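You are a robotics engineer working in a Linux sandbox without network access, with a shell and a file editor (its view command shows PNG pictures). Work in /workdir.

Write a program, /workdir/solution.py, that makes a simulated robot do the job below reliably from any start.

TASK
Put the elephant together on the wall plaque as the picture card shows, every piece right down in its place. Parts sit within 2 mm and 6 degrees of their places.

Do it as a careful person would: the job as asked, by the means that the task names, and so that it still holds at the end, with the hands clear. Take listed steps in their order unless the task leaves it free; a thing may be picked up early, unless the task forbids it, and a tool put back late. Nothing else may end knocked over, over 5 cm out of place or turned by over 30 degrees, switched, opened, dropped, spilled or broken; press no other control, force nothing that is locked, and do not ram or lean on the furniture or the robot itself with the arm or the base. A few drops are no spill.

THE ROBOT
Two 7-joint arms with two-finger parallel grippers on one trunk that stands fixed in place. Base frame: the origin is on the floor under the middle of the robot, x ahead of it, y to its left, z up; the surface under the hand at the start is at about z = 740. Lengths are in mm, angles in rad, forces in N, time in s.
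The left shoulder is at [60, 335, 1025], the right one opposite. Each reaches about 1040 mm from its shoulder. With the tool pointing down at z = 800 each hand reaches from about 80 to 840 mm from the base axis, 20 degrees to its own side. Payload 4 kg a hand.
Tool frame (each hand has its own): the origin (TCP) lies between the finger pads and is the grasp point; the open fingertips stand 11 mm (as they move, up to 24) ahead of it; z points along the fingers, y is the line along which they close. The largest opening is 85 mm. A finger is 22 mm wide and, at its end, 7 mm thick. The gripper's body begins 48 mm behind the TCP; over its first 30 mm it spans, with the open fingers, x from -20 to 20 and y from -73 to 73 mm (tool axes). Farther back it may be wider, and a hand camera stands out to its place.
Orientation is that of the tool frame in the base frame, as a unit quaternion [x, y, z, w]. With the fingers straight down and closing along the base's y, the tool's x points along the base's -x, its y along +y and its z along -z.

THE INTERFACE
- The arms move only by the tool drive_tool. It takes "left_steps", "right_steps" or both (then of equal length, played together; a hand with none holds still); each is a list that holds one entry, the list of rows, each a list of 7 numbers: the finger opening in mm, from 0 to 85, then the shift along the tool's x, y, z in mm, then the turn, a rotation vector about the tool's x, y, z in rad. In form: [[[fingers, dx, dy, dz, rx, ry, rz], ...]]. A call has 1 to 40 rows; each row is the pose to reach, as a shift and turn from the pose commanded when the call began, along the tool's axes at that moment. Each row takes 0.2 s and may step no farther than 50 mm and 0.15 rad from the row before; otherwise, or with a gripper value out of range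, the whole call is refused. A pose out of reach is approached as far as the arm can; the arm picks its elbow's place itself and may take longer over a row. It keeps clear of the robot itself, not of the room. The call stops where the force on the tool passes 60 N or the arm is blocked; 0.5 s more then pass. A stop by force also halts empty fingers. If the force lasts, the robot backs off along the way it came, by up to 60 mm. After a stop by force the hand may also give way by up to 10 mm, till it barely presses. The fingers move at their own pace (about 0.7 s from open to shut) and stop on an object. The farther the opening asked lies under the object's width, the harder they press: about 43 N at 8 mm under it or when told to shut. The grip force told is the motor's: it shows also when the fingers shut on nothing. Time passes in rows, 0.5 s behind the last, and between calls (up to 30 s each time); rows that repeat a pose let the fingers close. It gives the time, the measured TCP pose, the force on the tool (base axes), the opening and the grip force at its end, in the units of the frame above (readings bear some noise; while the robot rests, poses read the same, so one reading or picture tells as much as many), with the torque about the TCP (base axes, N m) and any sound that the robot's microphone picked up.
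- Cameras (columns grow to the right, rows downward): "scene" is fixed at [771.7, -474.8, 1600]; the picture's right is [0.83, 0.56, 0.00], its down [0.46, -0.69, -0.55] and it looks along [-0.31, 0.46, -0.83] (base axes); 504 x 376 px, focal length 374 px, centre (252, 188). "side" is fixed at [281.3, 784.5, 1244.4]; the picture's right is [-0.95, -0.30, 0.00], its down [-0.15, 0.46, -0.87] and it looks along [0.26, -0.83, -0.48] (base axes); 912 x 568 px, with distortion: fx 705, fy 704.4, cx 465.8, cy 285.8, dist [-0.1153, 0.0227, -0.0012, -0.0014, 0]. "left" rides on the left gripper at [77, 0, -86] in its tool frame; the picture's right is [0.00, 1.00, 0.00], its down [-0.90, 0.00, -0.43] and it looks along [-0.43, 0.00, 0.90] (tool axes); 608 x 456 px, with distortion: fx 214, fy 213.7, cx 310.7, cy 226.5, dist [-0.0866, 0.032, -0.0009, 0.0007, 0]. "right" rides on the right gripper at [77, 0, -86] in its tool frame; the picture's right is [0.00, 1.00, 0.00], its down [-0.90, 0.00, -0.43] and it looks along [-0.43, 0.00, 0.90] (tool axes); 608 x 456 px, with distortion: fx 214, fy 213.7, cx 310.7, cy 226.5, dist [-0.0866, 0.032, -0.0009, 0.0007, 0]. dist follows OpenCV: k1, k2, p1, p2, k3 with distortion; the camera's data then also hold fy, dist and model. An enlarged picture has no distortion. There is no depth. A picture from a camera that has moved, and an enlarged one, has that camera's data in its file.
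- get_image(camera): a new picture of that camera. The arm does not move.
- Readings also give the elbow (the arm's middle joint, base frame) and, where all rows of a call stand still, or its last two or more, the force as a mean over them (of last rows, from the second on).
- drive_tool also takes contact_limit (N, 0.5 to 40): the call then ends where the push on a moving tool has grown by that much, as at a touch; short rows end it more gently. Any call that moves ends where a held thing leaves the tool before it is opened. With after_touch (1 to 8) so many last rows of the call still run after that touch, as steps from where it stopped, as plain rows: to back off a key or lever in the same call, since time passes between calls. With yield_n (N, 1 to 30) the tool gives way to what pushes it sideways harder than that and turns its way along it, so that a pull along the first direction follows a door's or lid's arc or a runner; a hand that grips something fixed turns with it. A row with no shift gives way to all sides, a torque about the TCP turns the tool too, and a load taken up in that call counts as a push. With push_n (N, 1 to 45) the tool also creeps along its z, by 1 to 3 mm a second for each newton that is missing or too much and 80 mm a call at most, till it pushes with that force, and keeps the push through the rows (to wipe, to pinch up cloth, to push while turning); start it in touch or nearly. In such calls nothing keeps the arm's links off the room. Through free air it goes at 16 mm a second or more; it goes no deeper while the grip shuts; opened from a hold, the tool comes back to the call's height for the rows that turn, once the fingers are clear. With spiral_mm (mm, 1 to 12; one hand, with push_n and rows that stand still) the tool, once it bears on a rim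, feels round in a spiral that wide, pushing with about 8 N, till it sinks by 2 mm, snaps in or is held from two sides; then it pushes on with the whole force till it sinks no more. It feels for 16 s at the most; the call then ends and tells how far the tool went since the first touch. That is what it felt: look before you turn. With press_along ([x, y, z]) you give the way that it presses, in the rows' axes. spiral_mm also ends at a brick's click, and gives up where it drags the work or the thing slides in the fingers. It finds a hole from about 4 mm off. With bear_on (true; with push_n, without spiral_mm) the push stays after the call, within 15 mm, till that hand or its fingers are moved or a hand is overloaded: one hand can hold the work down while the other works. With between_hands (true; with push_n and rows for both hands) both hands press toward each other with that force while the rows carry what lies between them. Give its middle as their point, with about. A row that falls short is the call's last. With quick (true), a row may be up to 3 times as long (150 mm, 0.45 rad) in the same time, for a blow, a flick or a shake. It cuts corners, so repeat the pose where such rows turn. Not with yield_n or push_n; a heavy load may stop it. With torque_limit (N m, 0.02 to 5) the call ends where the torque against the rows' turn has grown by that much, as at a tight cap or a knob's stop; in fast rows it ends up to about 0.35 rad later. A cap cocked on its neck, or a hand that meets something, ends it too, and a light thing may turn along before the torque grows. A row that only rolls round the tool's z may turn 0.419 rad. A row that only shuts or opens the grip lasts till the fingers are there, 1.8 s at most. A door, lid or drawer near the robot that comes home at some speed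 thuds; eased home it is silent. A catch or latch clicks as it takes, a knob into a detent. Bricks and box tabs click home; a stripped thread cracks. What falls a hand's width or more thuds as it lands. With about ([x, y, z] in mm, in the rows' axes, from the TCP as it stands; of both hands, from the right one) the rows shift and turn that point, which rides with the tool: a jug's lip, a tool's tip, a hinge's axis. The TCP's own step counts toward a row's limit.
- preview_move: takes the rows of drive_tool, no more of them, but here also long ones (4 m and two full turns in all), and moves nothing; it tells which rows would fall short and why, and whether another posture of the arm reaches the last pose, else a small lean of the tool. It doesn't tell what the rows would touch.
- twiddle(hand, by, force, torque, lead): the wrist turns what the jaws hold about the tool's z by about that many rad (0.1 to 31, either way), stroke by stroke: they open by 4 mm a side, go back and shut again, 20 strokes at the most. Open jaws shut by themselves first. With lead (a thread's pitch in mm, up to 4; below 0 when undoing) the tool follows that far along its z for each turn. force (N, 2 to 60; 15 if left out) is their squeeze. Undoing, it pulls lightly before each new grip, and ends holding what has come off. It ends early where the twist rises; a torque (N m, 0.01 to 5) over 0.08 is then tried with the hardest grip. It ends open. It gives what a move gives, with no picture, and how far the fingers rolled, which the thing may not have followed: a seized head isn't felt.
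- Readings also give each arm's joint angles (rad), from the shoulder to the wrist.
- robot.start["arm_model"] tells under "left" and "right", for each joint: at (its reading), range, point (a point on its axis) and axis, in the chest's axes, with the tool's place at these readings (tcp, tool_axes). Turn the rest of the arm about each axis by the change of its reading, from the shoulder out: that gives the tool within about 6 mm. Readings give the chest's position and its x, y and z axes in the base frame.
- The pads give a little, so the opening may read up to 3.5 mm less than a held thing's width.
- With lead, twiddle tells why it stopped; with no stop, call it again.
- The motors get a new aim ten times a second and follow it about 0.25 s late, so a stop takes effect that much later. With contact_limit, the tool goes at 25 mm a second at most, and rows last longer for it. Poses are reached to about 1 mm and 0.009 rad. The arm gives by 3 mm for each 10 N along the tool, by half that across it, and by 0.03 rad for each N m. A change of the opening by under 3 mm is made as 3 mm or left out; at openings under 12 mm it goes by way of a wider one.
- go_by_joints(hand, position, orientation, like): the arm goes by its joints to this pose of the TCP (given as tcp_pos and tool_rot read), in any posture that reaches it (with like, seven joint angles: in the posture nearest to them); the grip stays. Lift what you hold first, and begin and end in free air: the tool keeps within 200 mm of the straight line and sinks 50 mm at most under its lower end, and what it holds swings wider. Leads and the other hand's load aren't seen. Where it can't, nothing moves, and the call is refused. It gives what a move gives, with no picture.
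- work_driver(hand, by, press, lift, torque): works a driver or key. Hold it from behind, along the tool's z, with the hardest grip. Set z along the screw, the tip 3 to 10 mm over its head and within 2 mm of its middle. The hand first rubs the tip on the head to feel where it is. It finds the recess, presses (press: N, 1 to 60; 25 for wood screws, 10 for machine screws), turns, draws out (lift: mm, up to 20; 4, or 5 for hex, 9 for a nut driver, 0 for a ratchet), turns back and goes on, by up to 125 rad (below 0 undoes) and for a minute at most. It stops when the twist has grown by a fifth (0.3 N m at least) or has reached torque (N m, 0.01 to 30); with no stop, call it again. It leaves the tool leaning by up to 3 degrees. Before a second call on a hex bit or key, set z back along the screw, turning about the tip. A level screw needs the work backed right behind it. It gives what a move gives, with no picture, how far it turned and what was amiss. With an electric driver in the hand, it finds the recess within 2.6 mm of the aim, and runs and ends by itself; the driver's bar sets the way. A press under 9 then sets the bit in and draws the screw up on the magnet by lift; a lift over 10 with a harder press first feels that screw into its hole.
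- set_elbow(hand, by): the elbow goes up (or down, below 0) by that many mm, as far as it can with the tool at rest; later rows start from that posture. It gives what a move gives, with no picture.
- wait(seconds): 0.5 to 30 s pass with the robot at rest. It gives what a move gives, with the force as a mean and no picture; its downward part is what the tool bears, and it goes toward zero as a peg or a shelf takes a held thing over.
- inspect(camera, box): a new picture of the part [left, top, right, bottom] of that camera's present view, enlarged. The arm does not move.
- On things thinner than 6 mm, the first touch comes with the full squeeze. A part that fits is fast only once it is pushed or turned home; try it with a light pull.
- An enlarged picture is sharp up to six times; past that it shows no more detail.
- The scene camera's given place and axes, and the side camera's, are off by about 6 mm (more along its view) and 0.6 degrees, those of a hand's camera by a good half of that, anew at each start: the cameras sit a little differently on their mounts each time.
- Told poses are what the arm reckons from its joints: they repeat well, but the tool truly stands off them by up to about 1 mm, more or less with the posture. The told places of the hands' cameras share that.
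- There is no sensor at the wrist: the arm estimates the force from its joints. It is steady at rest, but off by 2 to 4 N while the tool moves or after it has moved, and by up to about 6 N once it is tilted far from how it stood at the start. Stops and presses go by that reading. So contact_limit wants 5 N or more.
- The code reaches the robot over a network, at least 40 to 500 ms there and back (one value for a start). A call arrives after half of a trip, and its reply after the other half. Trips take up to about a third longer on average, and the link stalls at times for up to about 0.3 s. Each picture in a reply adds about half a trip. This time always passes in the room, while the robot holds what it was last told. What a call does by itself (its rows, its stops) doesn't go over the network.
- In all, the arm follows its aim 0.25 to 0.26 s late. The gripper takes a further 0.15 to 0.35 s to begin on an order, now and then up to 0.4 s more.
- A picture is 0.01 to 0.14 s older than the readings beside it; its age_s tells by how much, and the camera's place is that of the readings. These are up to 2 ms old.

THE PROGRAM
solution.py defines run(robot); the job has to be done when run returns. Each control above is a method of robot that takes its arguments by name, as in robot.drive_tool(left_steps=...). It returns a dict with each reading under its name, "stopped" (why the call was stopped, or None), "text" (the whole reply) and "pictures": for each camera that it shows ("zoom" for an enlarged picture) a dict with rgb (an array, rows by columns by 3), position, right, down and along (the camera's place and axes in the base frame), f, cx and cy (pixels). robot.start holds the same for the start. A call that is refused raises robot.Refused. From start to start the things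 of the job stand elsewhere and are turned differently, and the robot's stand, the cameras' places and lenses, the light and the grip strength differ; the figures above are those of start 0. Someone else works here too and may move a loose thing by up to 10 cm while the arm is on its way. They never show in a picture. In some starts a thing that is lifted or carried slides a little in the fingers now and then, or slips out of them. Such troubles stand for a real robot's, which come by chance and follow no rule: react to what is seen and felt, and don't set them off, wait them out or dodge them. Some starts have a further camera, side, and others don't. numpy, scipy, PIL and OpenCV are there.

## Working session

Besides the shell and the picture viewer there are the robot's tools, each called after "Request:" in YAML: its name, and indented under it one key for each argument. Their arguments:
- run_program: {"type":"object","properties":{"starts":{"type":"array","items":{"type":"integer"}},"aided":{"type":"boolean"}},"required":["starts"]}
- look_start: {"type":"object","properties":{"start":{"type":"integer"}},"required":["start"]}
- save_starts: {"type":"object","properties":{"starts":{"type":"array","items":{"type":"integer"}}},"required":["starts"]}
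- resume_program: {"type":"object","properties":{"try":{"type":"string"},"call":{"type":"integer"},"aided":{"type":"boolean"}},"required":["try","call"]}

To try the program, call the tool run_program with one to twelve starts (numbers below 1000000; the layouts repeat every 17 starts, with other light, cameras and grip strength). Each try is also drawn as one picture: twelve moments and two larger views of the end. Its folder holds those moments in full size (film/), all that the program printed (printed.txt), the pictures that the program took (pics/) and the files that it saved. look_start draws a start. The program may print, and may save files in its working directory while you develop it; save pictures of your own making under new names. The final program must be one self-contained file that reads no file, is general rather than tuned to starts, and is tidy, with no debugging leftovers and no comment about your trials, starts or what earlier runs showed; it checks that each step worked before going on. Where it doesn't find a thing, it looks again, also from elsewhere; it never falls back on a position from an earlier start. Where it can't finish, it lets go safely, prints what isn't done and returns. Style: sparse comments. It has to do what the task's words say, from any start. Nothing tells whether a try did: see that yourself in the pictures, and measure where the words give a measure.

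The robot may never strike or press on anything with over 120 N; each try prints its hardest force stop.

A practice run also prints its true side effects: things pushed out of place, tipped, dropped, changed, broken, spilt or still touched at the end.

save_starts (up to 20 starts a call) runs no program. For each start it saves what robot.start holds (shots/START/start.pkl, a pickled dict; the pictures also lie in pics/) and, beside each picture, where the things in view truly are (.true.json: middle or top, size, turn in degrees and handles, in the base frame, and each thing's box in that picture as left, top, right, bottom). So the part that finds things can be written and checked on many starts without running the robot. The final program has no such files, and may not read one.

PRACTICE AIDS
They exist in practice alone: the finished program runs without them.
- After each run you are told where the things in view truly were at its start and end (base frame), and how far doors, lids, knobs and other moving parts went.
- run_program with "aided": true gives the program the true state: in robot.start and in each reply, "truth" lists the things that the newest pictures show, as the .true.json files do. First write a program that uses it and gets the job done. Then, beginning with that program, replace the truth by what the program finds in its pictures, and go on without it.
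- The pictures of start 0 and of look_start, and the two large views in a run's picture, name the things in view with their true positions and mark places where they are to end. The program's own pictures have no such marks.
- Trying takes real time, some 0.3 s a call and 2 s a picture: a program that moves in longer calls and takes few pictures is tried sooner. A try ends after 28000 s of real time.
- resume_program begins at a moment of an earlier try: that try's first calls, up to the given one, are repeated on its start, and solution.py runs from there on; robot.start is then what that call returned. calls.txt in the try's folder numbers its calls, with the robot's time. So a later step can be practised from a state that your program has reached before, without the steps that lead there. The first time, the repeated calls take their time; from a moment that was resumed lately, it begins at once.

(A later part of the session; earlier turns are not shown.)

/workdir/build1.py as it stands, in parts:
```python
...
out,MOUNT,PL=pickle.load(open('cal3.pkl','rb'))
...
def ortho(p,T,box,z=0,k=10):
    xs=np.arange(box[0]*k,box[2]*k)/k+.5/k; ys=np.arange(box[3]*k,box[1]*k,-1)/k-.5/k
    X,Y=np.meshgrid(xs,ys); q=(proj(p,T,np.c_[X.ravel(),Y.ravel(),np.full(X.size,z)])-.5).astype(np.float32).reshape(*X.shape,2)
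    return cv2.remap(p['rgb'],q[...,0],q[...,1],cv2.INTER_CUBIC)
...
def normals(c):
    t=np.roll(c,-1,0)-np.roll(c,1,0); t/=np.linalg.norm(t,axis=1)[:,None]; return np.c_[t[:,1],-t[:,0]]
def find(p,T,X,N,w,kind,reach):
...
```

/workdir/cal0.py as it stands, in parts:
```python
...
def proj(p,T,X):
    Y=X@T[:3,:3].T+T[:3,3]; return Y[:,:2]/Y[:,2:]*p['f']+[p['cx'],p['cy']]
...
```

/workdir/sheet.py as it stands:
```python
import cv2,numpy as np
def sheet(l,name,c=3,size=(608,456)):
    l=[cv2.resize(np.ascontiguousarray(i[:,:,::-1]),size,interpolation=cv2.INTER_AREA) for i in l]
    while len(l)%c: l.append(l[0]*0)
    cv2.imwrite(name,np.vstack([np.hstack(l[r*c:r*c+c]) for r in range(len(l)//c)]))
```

View /workdir/v/pieces.png

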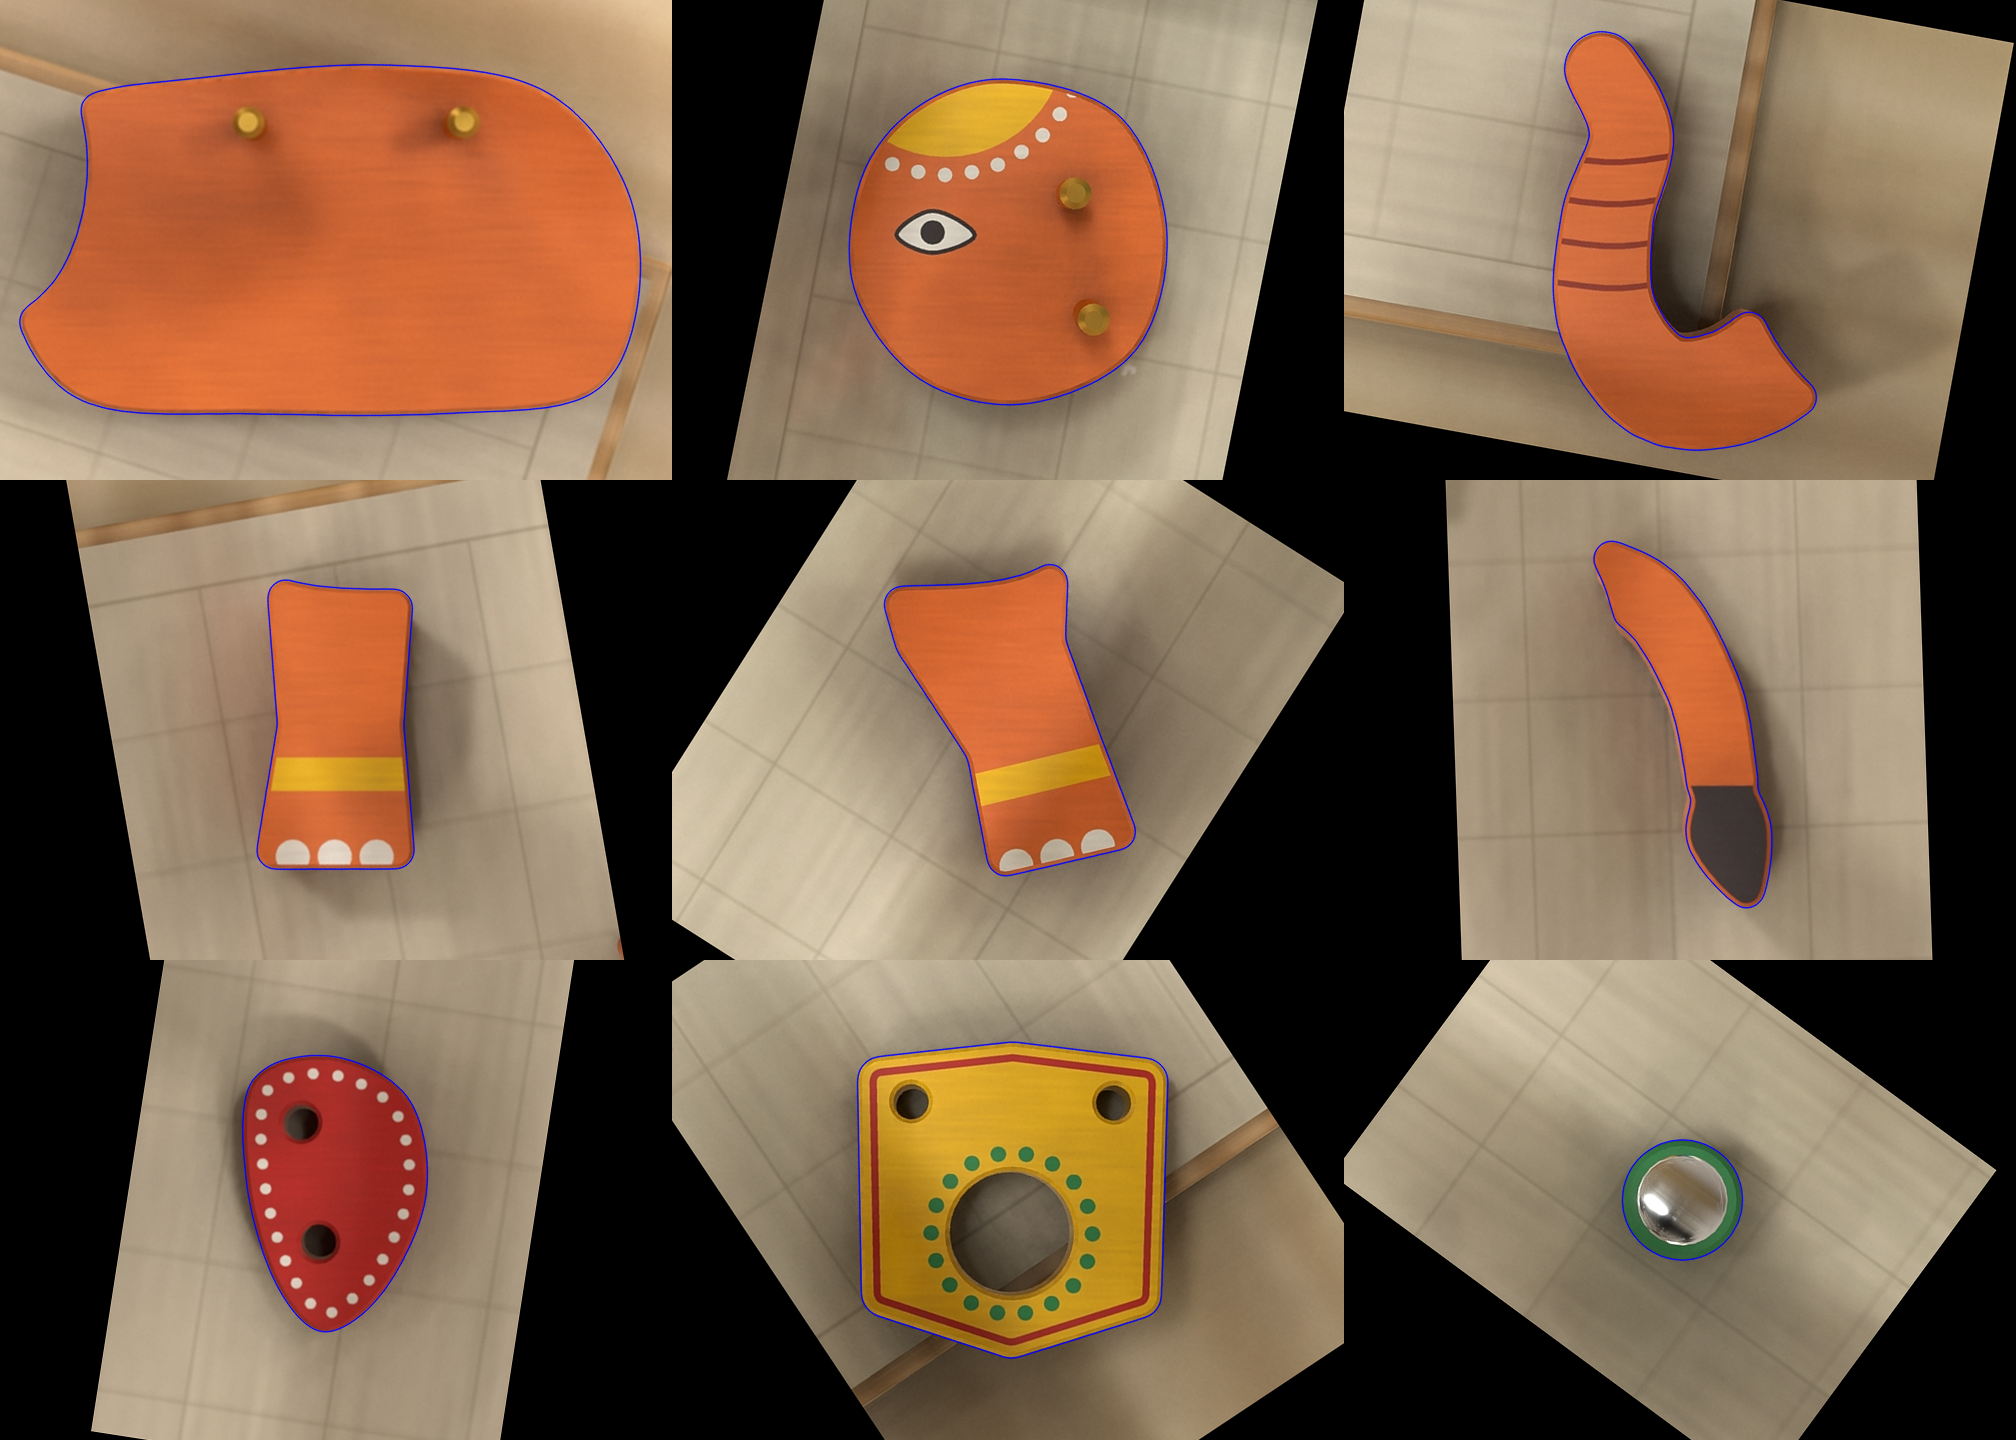

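```bash
cd /workdir && cat > b3.py <<'EOF'
from build1 import *
from sheet import sheet
for i,o in enumerate(out):
    p=o[2]['pictures']['zoom']; print(i,o[0],o[1],round(p['f']),np.round(p['position']),np.round(p['along'],2),p['rgb'].shape)
sheet([out[i][2]['pictures']['zoom']['rgb'] for i in (36,37)],'v/pk.png',2,(912,684))
EOF
python3 b3.py; cat shots/1/pics/*scene.true.json | head -c 2500
```

```text
0 plaque left 340 [512.  39. 978.] [ 0.43  0.   -0.9 ] (454, 608, 3)
1 plaque left 340 [536. -17. 979.] [ 0.3   0.31 -0.9 ] (454, 608, 3)
2 plaque left 340 [593. -39. 978.] [-0.02  0.43 -0.9 ] (454, 608, 3)
3 plaque left 340 [648. -13. 979.] [-0.31  0.29 -0.9 ] (454, 608, 3)
4 plaque left 340 [669.  39. 978.] [-0.43  0.   -0.9 ] (454, 608, 3)
5 plaque left 340 [ 567.   40. 1002.] [ 0. -0. -1.] (454, 608, 3)
6 plaque left 340 [648.  92. 978.] [-0.32 -0.29 -0.9 ] (454, 608, 3)
7 plaque left 340 [591. 118. 979.] [-0.01 -0.43 -0.9 ] (454, 608, 3)
8 pocket left 725 [545. -31. 936.] [ 0.  0. -1.] (454, 608, 3)
9 pocket left 725 [611. -32. 937.] [-0.  0. -1.] (454, 608, 3)
10 pocket left 725 [544.  40. 936.] [ 0. -0. -1.] (454, 608, 3)
11 pocket left 725 [610.  38. 936.] [ 0.  0. -1.] (454, 608, 3)
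12 pocket left 725 [544. 110. 937.] [ 0.   -0.01 -1.  ] (454, 608, 3)
13 pocket left 725 [610. 109. 936.] [ 0.  0. -1.] (454, 608, 3)
14 body piece left 725 [480. 317. 954.] [ 0. -0. -1.] (454, 608, 3)
15 front leg piece left 1055 [603. 335. 953.] [-0. -0. -1.] (454, 608, 3)
16 tail piece left 1055 [660. 258. 954.] [-0. -0. -1.] (454, 608, 3)
17 ear piece left 1268 [736. 300. 953.] [ 0.  0. -1.] (454, 608, 3)
18 plaque right 340 [512.  40. 975.] [ 0.42 -0.   -0.91] (454, 608, 3)
19 plaque right 340 [536.  96. 978.] [ 0.3  -0.31 -0.9 ] (454, 608, 3)
20 plaque right 340 [592. 117. 977.] [-0.01 -0.43 -0.9 ] (454, 608, 3)
21 plaque right 340 [648.  93. 977.] [-0.32 -0.29 -0.9 ] (454, 608, 3)
22 plaque right 340 [668.  40. 976.] [-0.43 -0.   -0.9 ] (454, 608, 3)
23 plaque right 340 [ 567.   40. 1000.] [ 0. -0. -1.] (454, 608, 3)
24 plaque right 340 [647. -14. 976.] [-0.31  0.29 -0.9 ] (454, 608, 3)
25 plaque right 340 [591. -38. 978.] [-0.    0.43 -0.9 ] (454, 608, 3)
26 head piece right 1055 [ 515. -143.  953.] [-0.   -0.01 -1.  ] (454, 608, 3)
27 trunk piece right 1055 [ 490. -291.  951.] [ 0.    0.01 -1.  ] (454, 608, 3)
28 hind leg piece right 1055 [ 650. -164.  952.] [-0.   -0.01 -1.  ] (454, 608, 3)
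29 saddle cloth piece right 1055 [ 612. -285.  953.] [ 0.    0.01 -1.  ] (454, 608, 3)
30 mirror boss right 1268 [ 720. -194.  952.] [-0.   -0.01 -1.  ] (454, 608, 3)
31 plaque left 340 [536. -17. 978.] [ 0.3   0.31 -0.9 ] (454, 608, 3)
32 plaque left 340 [ 589.   74. 1002.] [ 0.   -0.05 -1.  ] (454, 608, 3)
33 plaque left 340 [722.  80. 931.] [-0.68 -0.   -0.73] (454, 608, 3)
34 plaque left 340 [533.  -0. 999.] [ 0.16 -0.   -0.99] (454, 608, 3)
35 plaque left 340 [ 588.    6. 1001.] [ 0.01  0.05 -1.  ] (454, 608, 3)
36 pocket left 621 [680.  38. 883.] [-0.7  -0.   -0.71] (454, 608, 3)
37 pocket left 1269 [680.  38. 884.] [-0.7  -0.   -0.71] (454, 608, 3)
38 body piece left 725 [396. 239. 886.] [ 0.53  0.45 -0.72] (454, 608, 3)
39 body piece left 725 [535. 215. 894.] [-0.26  0.58 -0.77] (454, 608, 3)
40 body piece left 725 [575. 349. 909.] [-0.48 -0.18 -0.86] (454, 608, 3)
41 body piece left 725 [454. 436. 884.] [ 0.2  -0.67 -0.71] (454, 608, 3)
42 front leg piece left 1055 [575. 452. 885.] [ 0.2  -0.67 -0.72] (454, 608, 3)
43 front leg piece left 1055 [696. 367. 908.] [-0.49 -0.18 -0.85] (454, 608, 3)
44 front leg piece left 1055 [656. 234. 895.] [-0.26  0.58 -0.77] (454, 608, 3)
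45 front leg piece left 1055 [518. 256. 885.] [ 0.53  0.45 -0.72] (454, 608, 3)
46 tail piece left 1055 [574. 178. 885.] [ 0.53  0.45 -0.72] (454, 608, 3)
47 tail piece left 1055 [713. 157. 895.] [-0.26  0.58 -0.77] (454, 608, 3)
48 tail piece left 1055 [753. 289. 909.] [-0.48 -0.18 -0.86] (454, 608, 3)
49 tail piece left 1055 [632. 376. 885.] [ 0.2  -0.67 -0.71] (454, 608, 3)
50 ear piece left 1268 [754. 390. 909.] [-0.06 -0.52 -0.85] (454, 608, 3)
51 ear piece left 1268 [778. 300. 931.] [-0.2  -0.   -0.98] (454, 608, 3)
52 ear piece left 1268 [756. 208. 908.] [-0.06  0.52 -0.85] (454, 608, 3)
53 ear piece left 1268 [651. 221. 886.] [ 0.53  0.45 -0.72] (454, 608, 3)
54 fingers85 left 305 [395. 123. 863.] [ 0.03  0.43 -0.9 ] (454, 608, 3)
55 fingers58 left 305 [395. 122. 862.] [ 0.03  0.43 -0.9 ] (454, 608, 3)
56 fingers30 left 305 [395. 123. 862.] [ 0.03  0.43 -0.9 ] (454, 608, 3)
57 fingers12 left 305 [395. 122. 862.] [ 0.03  0.43 -0.9 ] (454, 608, 3)
58 fingers0 left 305 [395. 122. 862.] [ 0.03  0.43 -0.9 ] (454, 608, 3)
59 plaque right 340 [535.  96. 976.] [ 0.3  -0.31 -0.9 ] (454, 608, 3)
60 plaque right 340 [ 589.    4. 1000.] [ 0.    0.05 -1.  ] (454, 608, 3)
61 plaque right 340 [706.  74. 942.] [-0.61 -0.04 -0.79] (454, 608, 3)
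62 plaque right 340 [531.  -0. 998.] [ 0.16 -0.   -0.99] (454, 608, 3)
63 plaque right 340 [587.  49. 996.] [-0.01  0.02 -1.  ] (454, 608, 3)
64 head piece right 1055 [429. -64. 883.] [ 0.53 -0.45 -0.72] (454, 608, 3)
65 head piece right 1055 [569. -42. 893.] [-0.26 -0.58 -0.77] (454, 608, 3)
66 head piece right 1055 [ 609. -175.  908.] [-0.49  0.18 -0.85] (454, 608, 3)
67 head piece right 1055 [ 488. -261.  883.] [ 0.2   0.67 -0.71] (454, 608, 3)
68 trunk piece right 1055 [ 464. -408.  883.] [ 0.2   0.67 -0.71] (454, 608, 3)
69 trunk piece right 1055 [ 584. -322.  908.] [-0.49  0.18 -0.85] (454, 608, 3)
70 trunk piece right 1055 [ 546. -188.  892.] [-0.26 -0.58 -0.77] (454, 608, 3)
71 trunk piece right 1055 [ 405. -211.  883.] [ 0.54 -0.45 -0.72] (454, 608, 3)
72 hind leg piece right 1055 [565. -86. 883.] [ 0.53 -0.45 -0.72] (454, 608, 3)
73 hind leg piece right 1055 [704. -62. 893.] [-0.26 -0.59 -0.77] (454, 608, 3)
74 hind leg piece right 1055 [ 744. -196.  908.] [-0.49  0.18 -0.85] (454, 608, 3)
75 hind leg piece right 1055 [ 623. -282.  883.] [ 0.2   0.67 -0.71] (454, 608, 3)
76 saddle cloth piece right 1055 [ 586. -401.  883.] [ 0.2   0.67 -0.72] (454, 608, 3)
77 saddle cloth piece right 1055 [ 706. -316.  907.] [-0.49  0.18 -0.85] (454, 608, 3)
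78 saddle cloth piece right 1055 [ 667. -183.  894.] [-0.26 -0.58 -0.77] (454, 608, 3)
79 saddle cloth piece right 1055 [ 527. -205.  884.] [ 0.53 -0.45 -0.71] (454, 608, 3)
80 mirror boss right 1268 [ 634. -116.  883.] [ 0.54 -0.45 -0.72] (454, 608, 3)
81 mirror boss right 1268 [ 739. -105.  908.] [-0.06 -0.52 -0.85] (454, 608, 3)
82 mirror boss right 1268 [ 762. -195.  930.] [-0.19 -0.   -0.98] (454, 608, 3)
83 mirror boss right 1268 [ 738. -286.  908.] [-0.06  0.52 -0.85] (454, 608, 3)
{"time_s": 0.0, "things": [{"name": "body piece", "centre": [489.0, 318.0, 762.0], "size": [103.0, 58.0, 28.0], "yaw": 108.0, "tilt": 0, "foot_top_z": [748.0, 775.0], "box": [230, 274, 259, 315]}, {"name": "head piece", "centre": [523.0, -143.0, 762.0], "size": [53.0, 54.0, 28.0], "yaw": 11.0, "tilt": 0, "foot_top_z": [748.0, 775.0], "box": [294, 172, 313, 189]}, {"name": "trunk piece", "centre": [499.0, -290.0, 756.0], "size": [44.0, 69.0, 17.0], "yaw": -80.0, "tilt": 0, "foot_top_z": [748.0, 765.0], "box": [315, 154, 339, 165]}, {"name": "front leg piece", "centre": [610.0, 336.0, 756.0], "size": [26.0, 48.0, 17.0], "yaw": -10.0, "tilt": 0, "foot_top_z": [748.0, 765.0], "box": [180, 272, 202, 294]}, {"name": "hind leg piece", "centre": [658.0, -164.0, 756.0], "size": [42.0, 52.0, 17.0], "yaw": -148.0, "tilt": 0, "foot_top_z": [748.0, 765.0], "box": [258, 160, 270, 174]}, {"name": "tail piece", "centre": [667.0, 259.0, 756.0], "size": [29.0, 61.0, 17.0], "yaw": -2.0, "tilt": 0, "foot_top_z": [748.0, 765.0], "box": [180, 242, 190, 266]}, {"name": "ear piece", "centre": [744.0, 300.0, 753.0], "size": [31.0, 46.0, 10.0], "yaw": -171.0, "tilt": 0, "foot_top_z": [748.0, 758.0], "box": [141, 249, 156, 265]}, {"name": "saddle cloth piece", "centre": [621.0, -284.0, 753.0], "size": [52.0, 53.0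, 10.0], "yaw": -34.0, "tilt": 0, "foot_top_z": [748.0, 758.0], "box": [278, 146, 298, 159]}, {"name": "mirror boss", "centre": [728.0, -195.0, 757.0], "size": [20.0, 20.0, 19.0], "yaw": -54.0, "tilt": 0, "foot_top_z": [748.0, 767.0], "box": [241, 154, 247, 161]}, {"name": "wall plaque", "centre": [590.0, 40.0, 754.0], "size": [250.0, 180.0, 12.0], "yaw": -90.0, "tilt": 0, "foot_top_z": [748.0, 760.0], "box": [201, 178, 304, 252]}, {"name": "cream project board", "centre": [640.0, 40.0, 744.0], "size": [680.0, 330.0, 8.0], "yaw": -90.0, "tilt": 0, "foot_top_z": [740.0, 748.0], "box": [105, 140, 334, 322]}]}
```

View /workdir/v/pk.png

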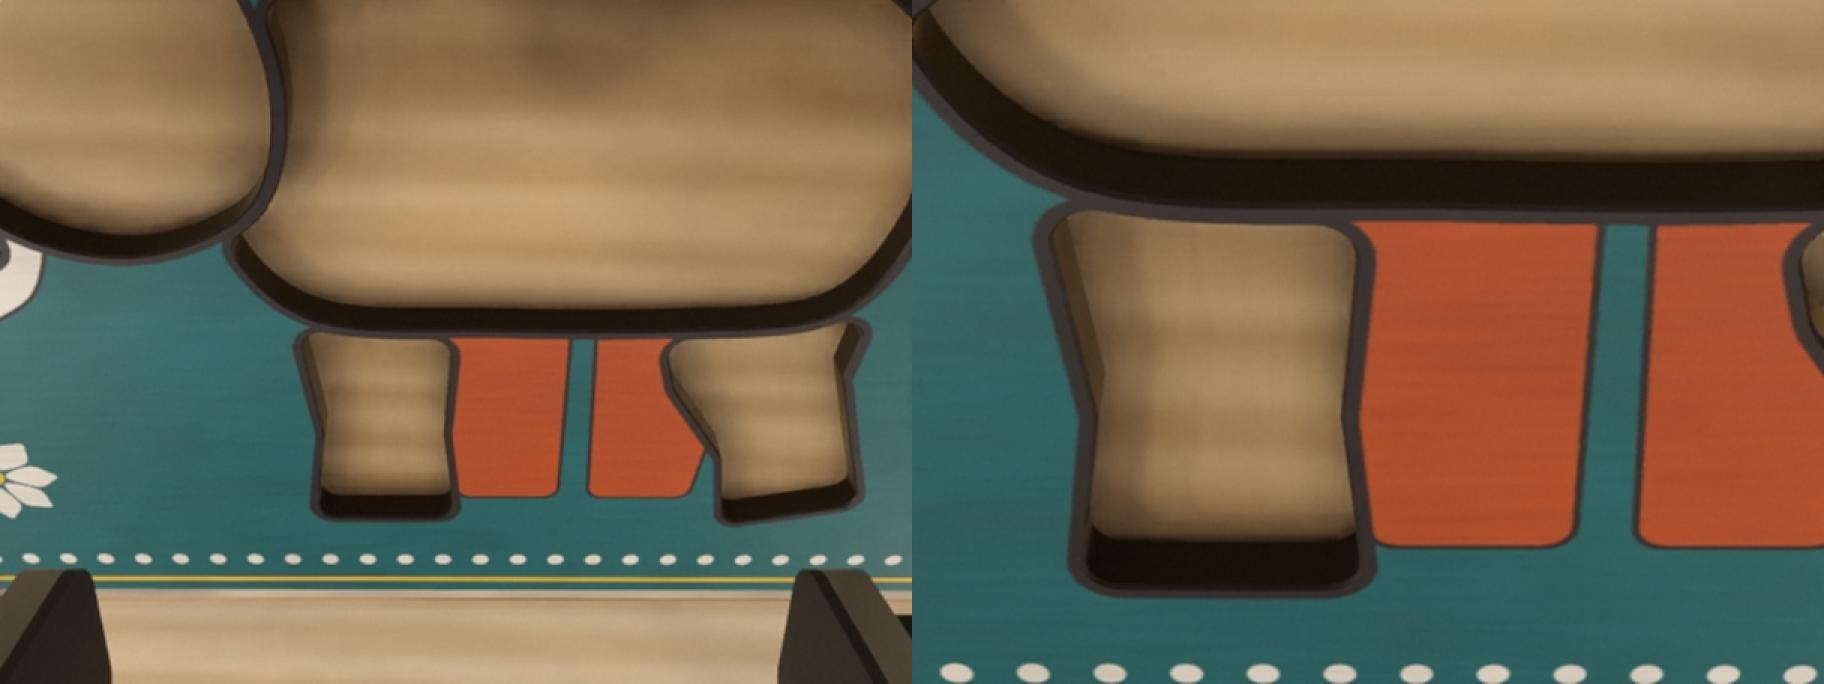

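```bash
cd /workdir && cat > b4.py <<'EOF'
from build1 import *
for i in (37,36):
  p=out[i][2]['pictures']['zoom']; T=out[i][2]['Tp']; C=np.linalg.inv(T)[:3,3]; print(C)
  im=p['rgb'].astype(float)
  for x,y0,y1 in[(-11,-68,-52),(20,-20,-4)]:
    ys=np.arange(y0,y1,.25); q=proj(p,T,np.c_[np.full_like(ys,x),ys,0*ys])-.5
    P=np.stack([map_coordinates(im[...,c],[q[:,1],q[:,0]],order=1) for c in range(3)],-1)
    print(' '.join(f'{y:.2f}:{int(a[0])},{int(a[1])}' for y,a in zip(ys,P)))
EOF
python3 b4.py
```

```text
Traceback (most recent call last):
  File "/workdir/b4.py", line 3, in <module>
    p=out[i][2]['pictures']['zoom']; T=out[i][2]['Tp']; C=np.linalg.inv(T)[:3,3]; print(C)
                                       ~~~~~~~~~^^^^^^
KeyError: 'Tp'
```

```bash
cd /workdir && sed -i "s/T=out\[i\]\[2\]\['Tp'\]/T=out[36][2]['Tp']/" b4.py && python3 b4.py
```

```text
[  3.555  87.702 117.86 ]
-68.00:44,94 -67.75:45,94 -67.50:45,93 -67.25:44,92 -67.00:44,91 -66.75:44,90 -66.50:44,90 -66.25:44,90 -66.00:45,91 -65.75:47,90 -65.50:50,85 -65.25:49,72 -65.00:46,55 -64.75:48,46 -64.50:52,46 -64.25:52,46 -64.00:48,41 -63.75:36,29 -63.50:29,23 -63.25:29,23 -63.00:28,21 -62.75:26,18 -62.50:26,17 -62.25:26,17 -62.00:25,16 -61.75:25,16 -61.50:26,16 -61.25:26,17 -61.00:26,17 -60.75:26,17 -60.50:25,17 -60.25:24,16 -60.00:24,16 -59.75:24,16 -59.50:25,17 -59.25:24,16 -59.00:24,15 -58.75:24,16 -58.50:24,16 -58.25:24,15 -58.00:25,16 -57.75:24,15 -57.50:23,15 -57.25:24,15 -57.00:24,15 -56.75:23,15 -56.50:23,14 -56.25:36,24 -56.00:50,36 -55.75:58,42 -55.50:65,47 -55.25:73,55 -55.00:81,61 -54.75:88,66 -54.50:93,71 -54.25:96,73 -54.00:99,75 -53.75:101,77 -53.50:104,79 -53.25:108,82 -53.00:111,85 -52.75:114,87 -52.50:118,90 -52.25:122,93
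-20.00:171,79 -19.75:172,81 -19.50:173,82 -19.25:174,81 -19.00:174,81 -18.75:176,82 -18.50:175,81 -18.25:175,81 -18.00:174,81 -17.75:173,81 -17.50:172,81 -17.25:171,80 -17.00:171,81 -16.75:174,82 -16.50:175,81 -16.25:176,83 -16.00:174,82 -15.75:168,83 -15.50:134,74 -15.25:80,54 -15.00:62,51 -14.75:62,54 -14.50:63,55 -14.25:57,49 -14.00:41,33 -13.75:40,31 -13.50:37,29 -13.25:31,22 -13.00:30,21 -12.75:30,20 -12.50:29,20 -12.25:29,20 -12.00:29,19 -11.75:29,20 -11.50:30,20 -11.25:29,20 -11.00:30,21 -10.75:29,20 -10.50:29,20 -10.25:28,20 -10.00:28,19 -9.75:27,18 -9.50:27,18 -9.25:26,17 -9.00:33,23 -8.75:50,36 -8.50:55,38 -8.25:62,45 -8.00:75,55 -7.75:92,70 -7.50:108,84 -7.25:117,91 -7.00:121,94 -6.75:124,98 -6.50:128,100 -6.25:133,105 -6.00:135,107 -5.75:140,112 -5.50:142,115 -5.25:147,119 -5.00:152,124 -4.75:156,127 -4.50:159,130 -4.25:164,134
[  3.555  87.702 117.86 ]
-68.00:46,96 -67.75:46,96 -67.50:46,95 -67.25:46,94 -67.00:46,94 -66.75:46,94 -66.50:47,94 -66.25:49,94 -66.00:51,94 -65.75:53,90 -65.50:54,85 -65.25:51,73 -65.00:48,63 -64.75:47,54 -64.50:46,47 -64.25:46,44 -64.00:45,40 -63.75:40,35 -63.50:36,30 -63.25:32,26 -63.00:28,22 -62.75:27,20 -62.50:26,18 -62.25:26,17 -62.00:25,17 -61.75:25,17 -61.50:25,17 -61.25:25,17 -61.00:26,17 -60.75:26,17 -60.50:26,18 -60.25:25,17 -60.00:25,17 -59.75:25,16 -59.50:25,16 -59.25:25,16 -59.00:25,16 -58.75:25,16 -58.50:25,16 -58.25:25,16 -58.00:24,16 -57.75:24,16 -57.50:24,16 -57.25:25,16 -57.00:28,17 -56.75:33,21 -56.50:46,32 -56.25:58,43 -56.00:71,55 -55.75:79,62 -55.50:83,65 -55.25:86,66 -55.00:88,67 -54.75:89,69 -54.50:91,70 -54.25:95,73 -54.00:99,76 -53.75:103,80 -53.50:108,83 -53.25:111,85 -53.00:113,87 -52.75:116,89 -52.50:119,92 -52.25:122,95
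-20.00:175,82 -19.75:175,82 -19.50:176,82 -19.25:176,82 -19.00:177,83 -18.75:177,83 -18.50:176,82 -18.25:177,82 -18.00:176,82 -17.75:175,81 -17.50:175,81 -17.25:175,81 -17.00:176,82 -16.75:177,83 -16.50:179,85 -16.25:179,86 -16.00:174,87 -15.75:162,85 -15.50:138,77 -15.25:104,61 -15.00:81,53 -14.75:68,52 -14.50:64,54 -14.25:56,47 -14.00:46,38 -13.75:39,31 -13.50:36,28 -13.25:32,24 -13.00:30,22 -12.75:30,21 -12.50:30,21 -12.25:30,21 -12.00:29,20 -11.75:29,20 -11.50:29,20 -11.25:29,20 -11.00:30,20 -10.75:31,21 -10.50:31,21 -10.25:30,21 -10.00:30,20 -9.75:30,20 -9.50:30,19 -9.25:35,22 -9.00:49,34 -8.75:70,53 -8.50:83,64 -8.25:91,70 -8.00:97,75 -7.75:104,80 -7.50:112,86 -7.25:119,93 -7.00:126,99 -6.75:131,103 -6.50:135,106 -6.25:136,108 -6.00:139,112 -5.75:143,115 -5.50:147,119 -5.25:152,122 -5.00:156,127 -4.75:160,130 -4.50:162,132 -4.25:165,134
```

```bash
cd /workdir && cat > b5.py <<'EOF'
from build1 import *
from sheet import sheet
M=pickle.load(open('models1.pkl','rb'))
ims=[]
for n,ks in [('mirror boss',(1,2)),('ear piece',(1,2,3,4)),('head piece',(1,)),('saddle cloth piece',(1,)),('body piece',(4,))]:
    m=M[n]
    for k in ks:
        p=m['ps'][k]; im=p['rgb'].copy(); c=m['c']
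        for z in (m['par'][0]+1,m['par'][0]+m['par'][1]-1):
            q=proj(p,m['Ts'][k],np.c_[c,np.full(len(c),z)])-.5
            for a in q[::4]: cv2.circle(im,(int(a[0]*16),int(a[1]*16)),10,(0,0,255),-1,cv2.LINE_AA,4)
        ims.append(im)
sheet(ims,'v/obl.png',3)
EOF
python3 b5.py; python3 -c "
import pickle
s=pickle.load(open('shots/1/start.pkl','rb'))
print(s.keys()); print(s['arm_model']['left']); print({k:v for k,v in s['pictures']['left'].items() if k!='rgb'})"
```

```text
dict_keys(['stopped', 'text', 't', 'left_tcp_pos', 'left_tool_rot', 'left_ft_force', 'left_wrist_torque', 'left_opening', 'left_grip_force', 'left_joint angles', 'left_elbow', 'right_tcp_pos', 'right_tool_rot', 'right_ft_force', 'right_wrist_torque', 'right_opening', 'right_grip_force', 'right_joint angles', 'right_elbow', 'chest position', 'chest axes', 'pictures', 'arm_model'])
{'at': [-0.24051, 0.50091, -0.83409, 1.40935, 0.36984, 1.39242, 2.54469], 'range': [[-3.05433, 3.05433], [-2.19911, 2.19911], [-3.05433, 3.05433], [0.03491, 2.53073], [-3.05433, 3.05433], [-2.04204, 2.04204], [-3.05433, 3.05433]], 'point': [[60.0, 330.0, -128.4], [58.7, 335.2, 0.0], [155.3, 365.5, 184.5], [250.5, 384.4, 371.3], [417.1, 264.0, 336.6], [503.2, 205.2, 317.8], [503.1, 205.1, 150.4]], 'axis': [[0.0, 0.0, -1.0], [-0.2382, 0.9712, 0.0], [0.4664, 0.1144, 0.8771], [0.471, 0.8072, -0.3558], [0.814, -0.5531, -0.1775], [0.5621, 0.8271, -0.0001], [-0.0001, 0.0, -1.0]], 'slides': [False, False, False, False, False, False, False], 'tcp': [503.1, 205.1, 8.3], 'tool_axes': [[-1.0, 0.0, 0.0001], [0.0, 1.0, 0.0], [-0.0001, 0.0, -1.0]]}
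{'position': array([ 426.2,  204.6, 1120.8]), 'right': array([-9.e-04,  1.e+00, -5.e-04]), 'down': array([0.9026, 0.0011, 0.4304]), 'along': array([ 4.304e-01, -1.000e-04, -9.026e-01]), 'f': 214.0, 'cx': 310.7, 'cy': 226.5, 'fy': 213.7, 'dist': array([-0.0866,  0.032 , -0.0009,  0.0007,  0.    ]), 'model': 'radial', 'age_s': 0.014}
```

View /workdir/v/obl.png

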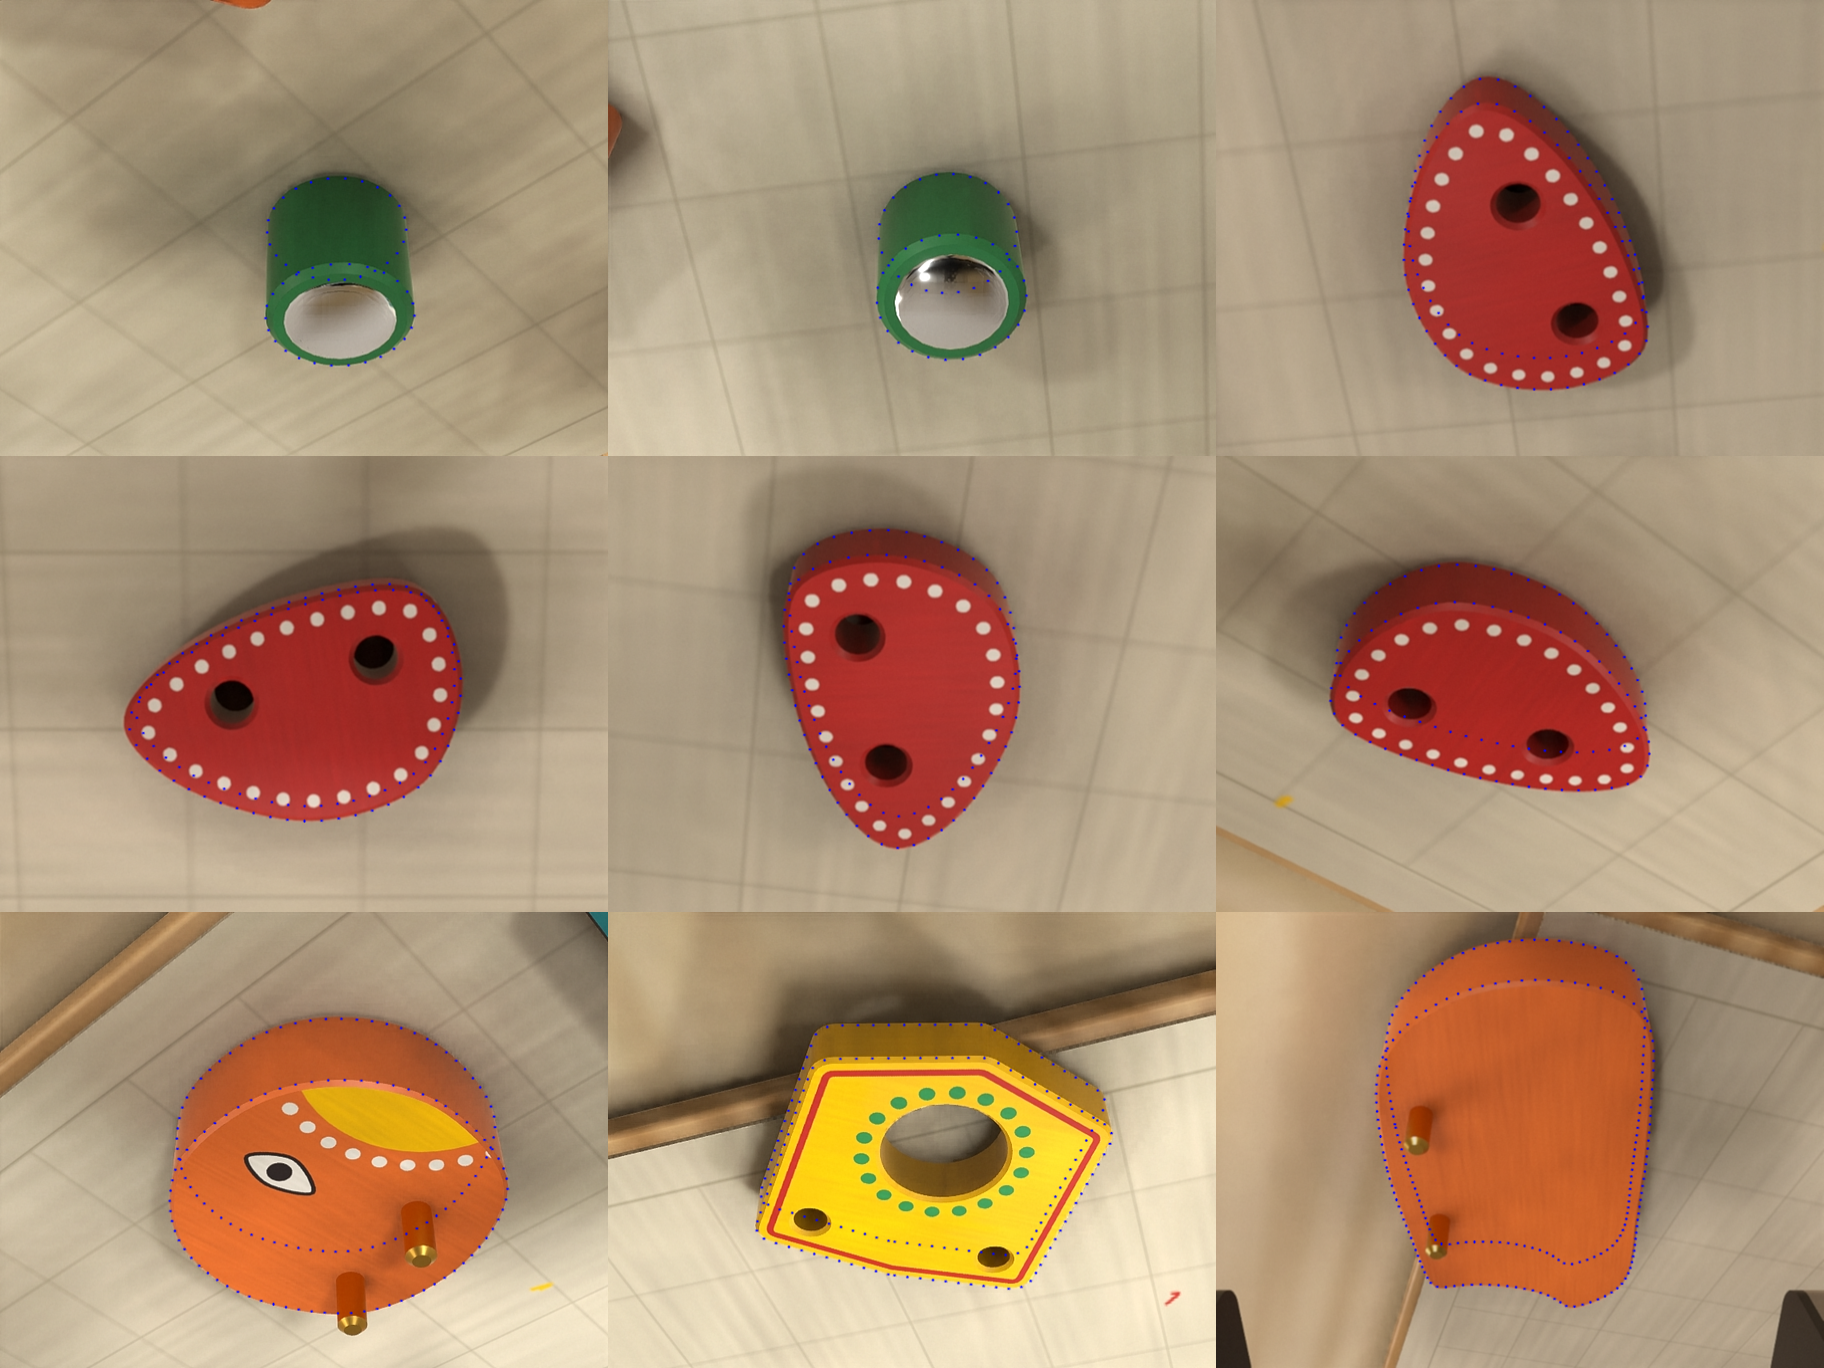

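```bash
cd /workdir && cat > b6.py <<'EOF'
from build1 import *
from sheet import sheet
M=pickle.load(open('models1.pkl','rb'))
ims=[]
for n,pegs in [('body piece',[(-14.5,19.5),(21.2,19.5)]),('head piece',[(11,7.8),(14.2,-13.2)])]:
    m=M[n]
    for g in pegs:
        for k in range(5):
            z=m['par'][0]+m['par'][1]+10.5
            im=ortho(m['ps'][k],m['Ts'][k],[g[0]-6,g[1]-6,g[0]+6,g[1]+6],z,k=25).copy()[:300,:300]
            for t in range(0,300,25): 
                im[t,::6]=255; im[::6,t]=255
            im[150,::2]=(0,0,255); im[::2,150]=(0,0,255)
            ims.append(im)
sheet(ims,'v/peg.png',5,(300,300))
EOF
python3 b6.py
```

```text
(no output)
```

View /workdir/v/peg.png

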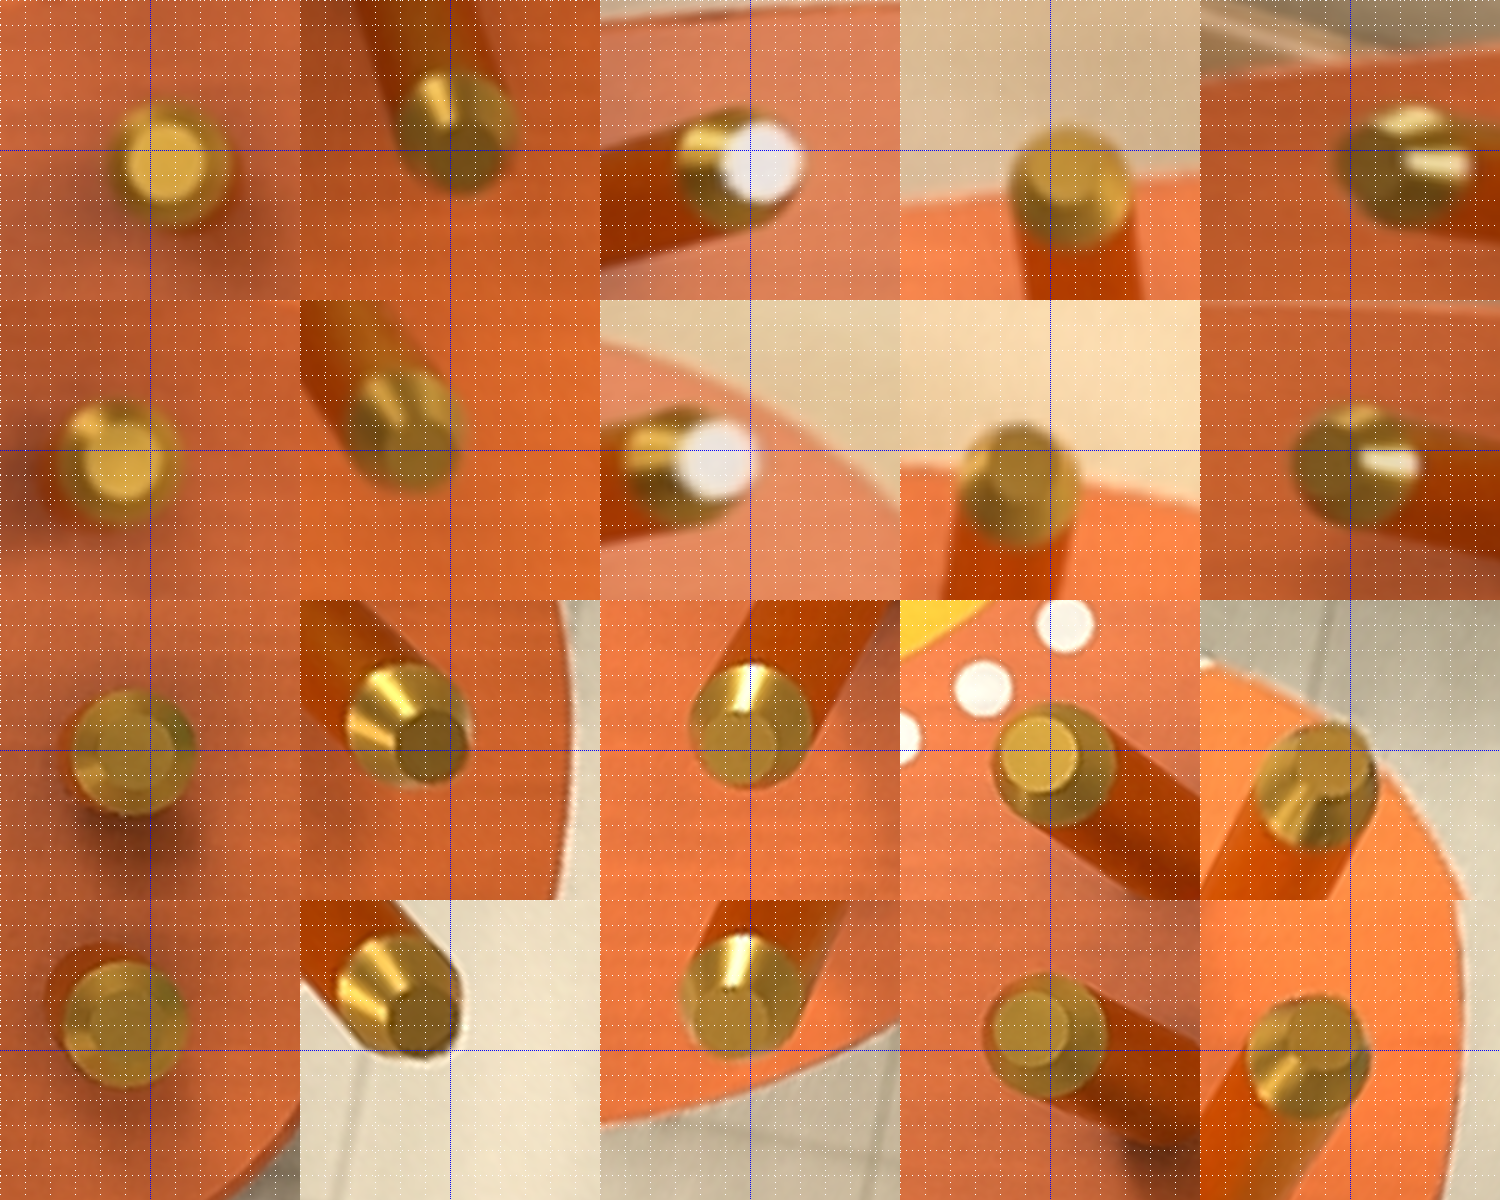

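```bash
cd /workdir && cat > build2.py <<'EOF'
from build1 import *
M=pickle.load(open('models1.pkl','rb'))
def R2(a): return np.array([[np.cos(a),-np.sin(a)],[np.sin(a),np.cos(a)]])
init={'trunk piece':(-89.5,29),'head piece':(-49,29),'body piece':(21,16),'front leg piece':(-11,-39),'hind leg piece':(61,-39),'tail piece':(86.5,2)}
reg={}
for n,t in init.items():
    c=M[n]['c']; nn=normals(c); v=np.array([*t,0,2.2])
    for reach in (8,4,3,2):
        obs=[]
        for i in range(8,14):
            p=out[i][2]['pictures']['zoom']; T=out[i][2]['Tp']
            X=(c+nn*v[3])@R2(v[2]).T+v[:2]; N=nn@R2(v[2]).T
            X=np.c_[X,0*X[:,0]]; N=np.c_[N,0*N[:,0]]
            ok,u,n2,d=find(p,T,X,N,[1,-1,0],None,reach)
            o=proj(p,T,X+2*N).astype(int).clip(0,[607,453]); P=p['rgb'][o[:,1],o[:,0]].astype(int)
            ok&=P[:,1]-P[:,0]>15
            obs.append((p,T,ok,u,n2))
        def res(v):
            X=(c+nn*v[3])@R2(v[2]).T+v[:2]; X=np.c_[X,0*X[:,0]]
            return np.concatenate([((proj(p,T,X[ok])-.5-u[ok])*n2[ok]).sum(1) for p,T,ok,u,n2 in obs]+[[(v[3]-2.2)*5]])
        s=least_squares(res,v,loss='soft_l1',f_scale=.3); v=s.x
    print(n,v[:2],np.degrees(v[2]),'off',v[3],len(s.fun),'med px',np.median(np.abs(s.fun)),'p95',np.percentile(np.abs(s.fun),95)); reg[n]=v
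pickle.dump(reg,open('reg.pkl','wb'))
im=cv2.imread('v/plaque.png')
for n,v in reg.items():
    c=M[n]['c']; nn=normals(c)
    for o,col in((0,(255,0,0)),(v[3],(0,0,255))):
        X=(c+nn*o)@R2(v[2]).T+v[:2]; q=np.c_[(X[:,0]+130)*7,(95-X[:,1])*7]-.5
        cv2.polylines(im,[(q*16).astype(np.int32)],True,col,1,cv2.LINE_AA,4)
cv2.imwrite('v/reg.png',im)
EOF
python3 build2.py
```

```text
trunk piece [-90.883  29.624] 0.3007821847898857 off 2.1939127846535253 386 med px 0.12343034000313907 p95 0.43283619692834885
head piece [-49.419  29.227] 0.09410359031138664 off 2.1789206657368774 388 med px 0.1555061084844275 p95 0.42163050209790065
body piece [21.807 15.902] -0.1148471087366556 off 2.1866168611379915 540 med px 0.12265878681043968 p95 0.3634644253466182
front leg piece [-11.285 -38.158] -0.023827435181200406 off 2.2063349312385876 274 med px 0.06273480323459056 p95 0.2229930918464957
hind leg piece [ 60.582 -38.394] 0.38864117147257854 off 2.1475293076802116 226 med px 0.06659565306239407 p95 0.26268398493559175
tail piece [86.004  3.029] -0.28656703751444884 off 2.220953595039958 346 med px 0.13809452630467925 p95 0.35147117019038854
```

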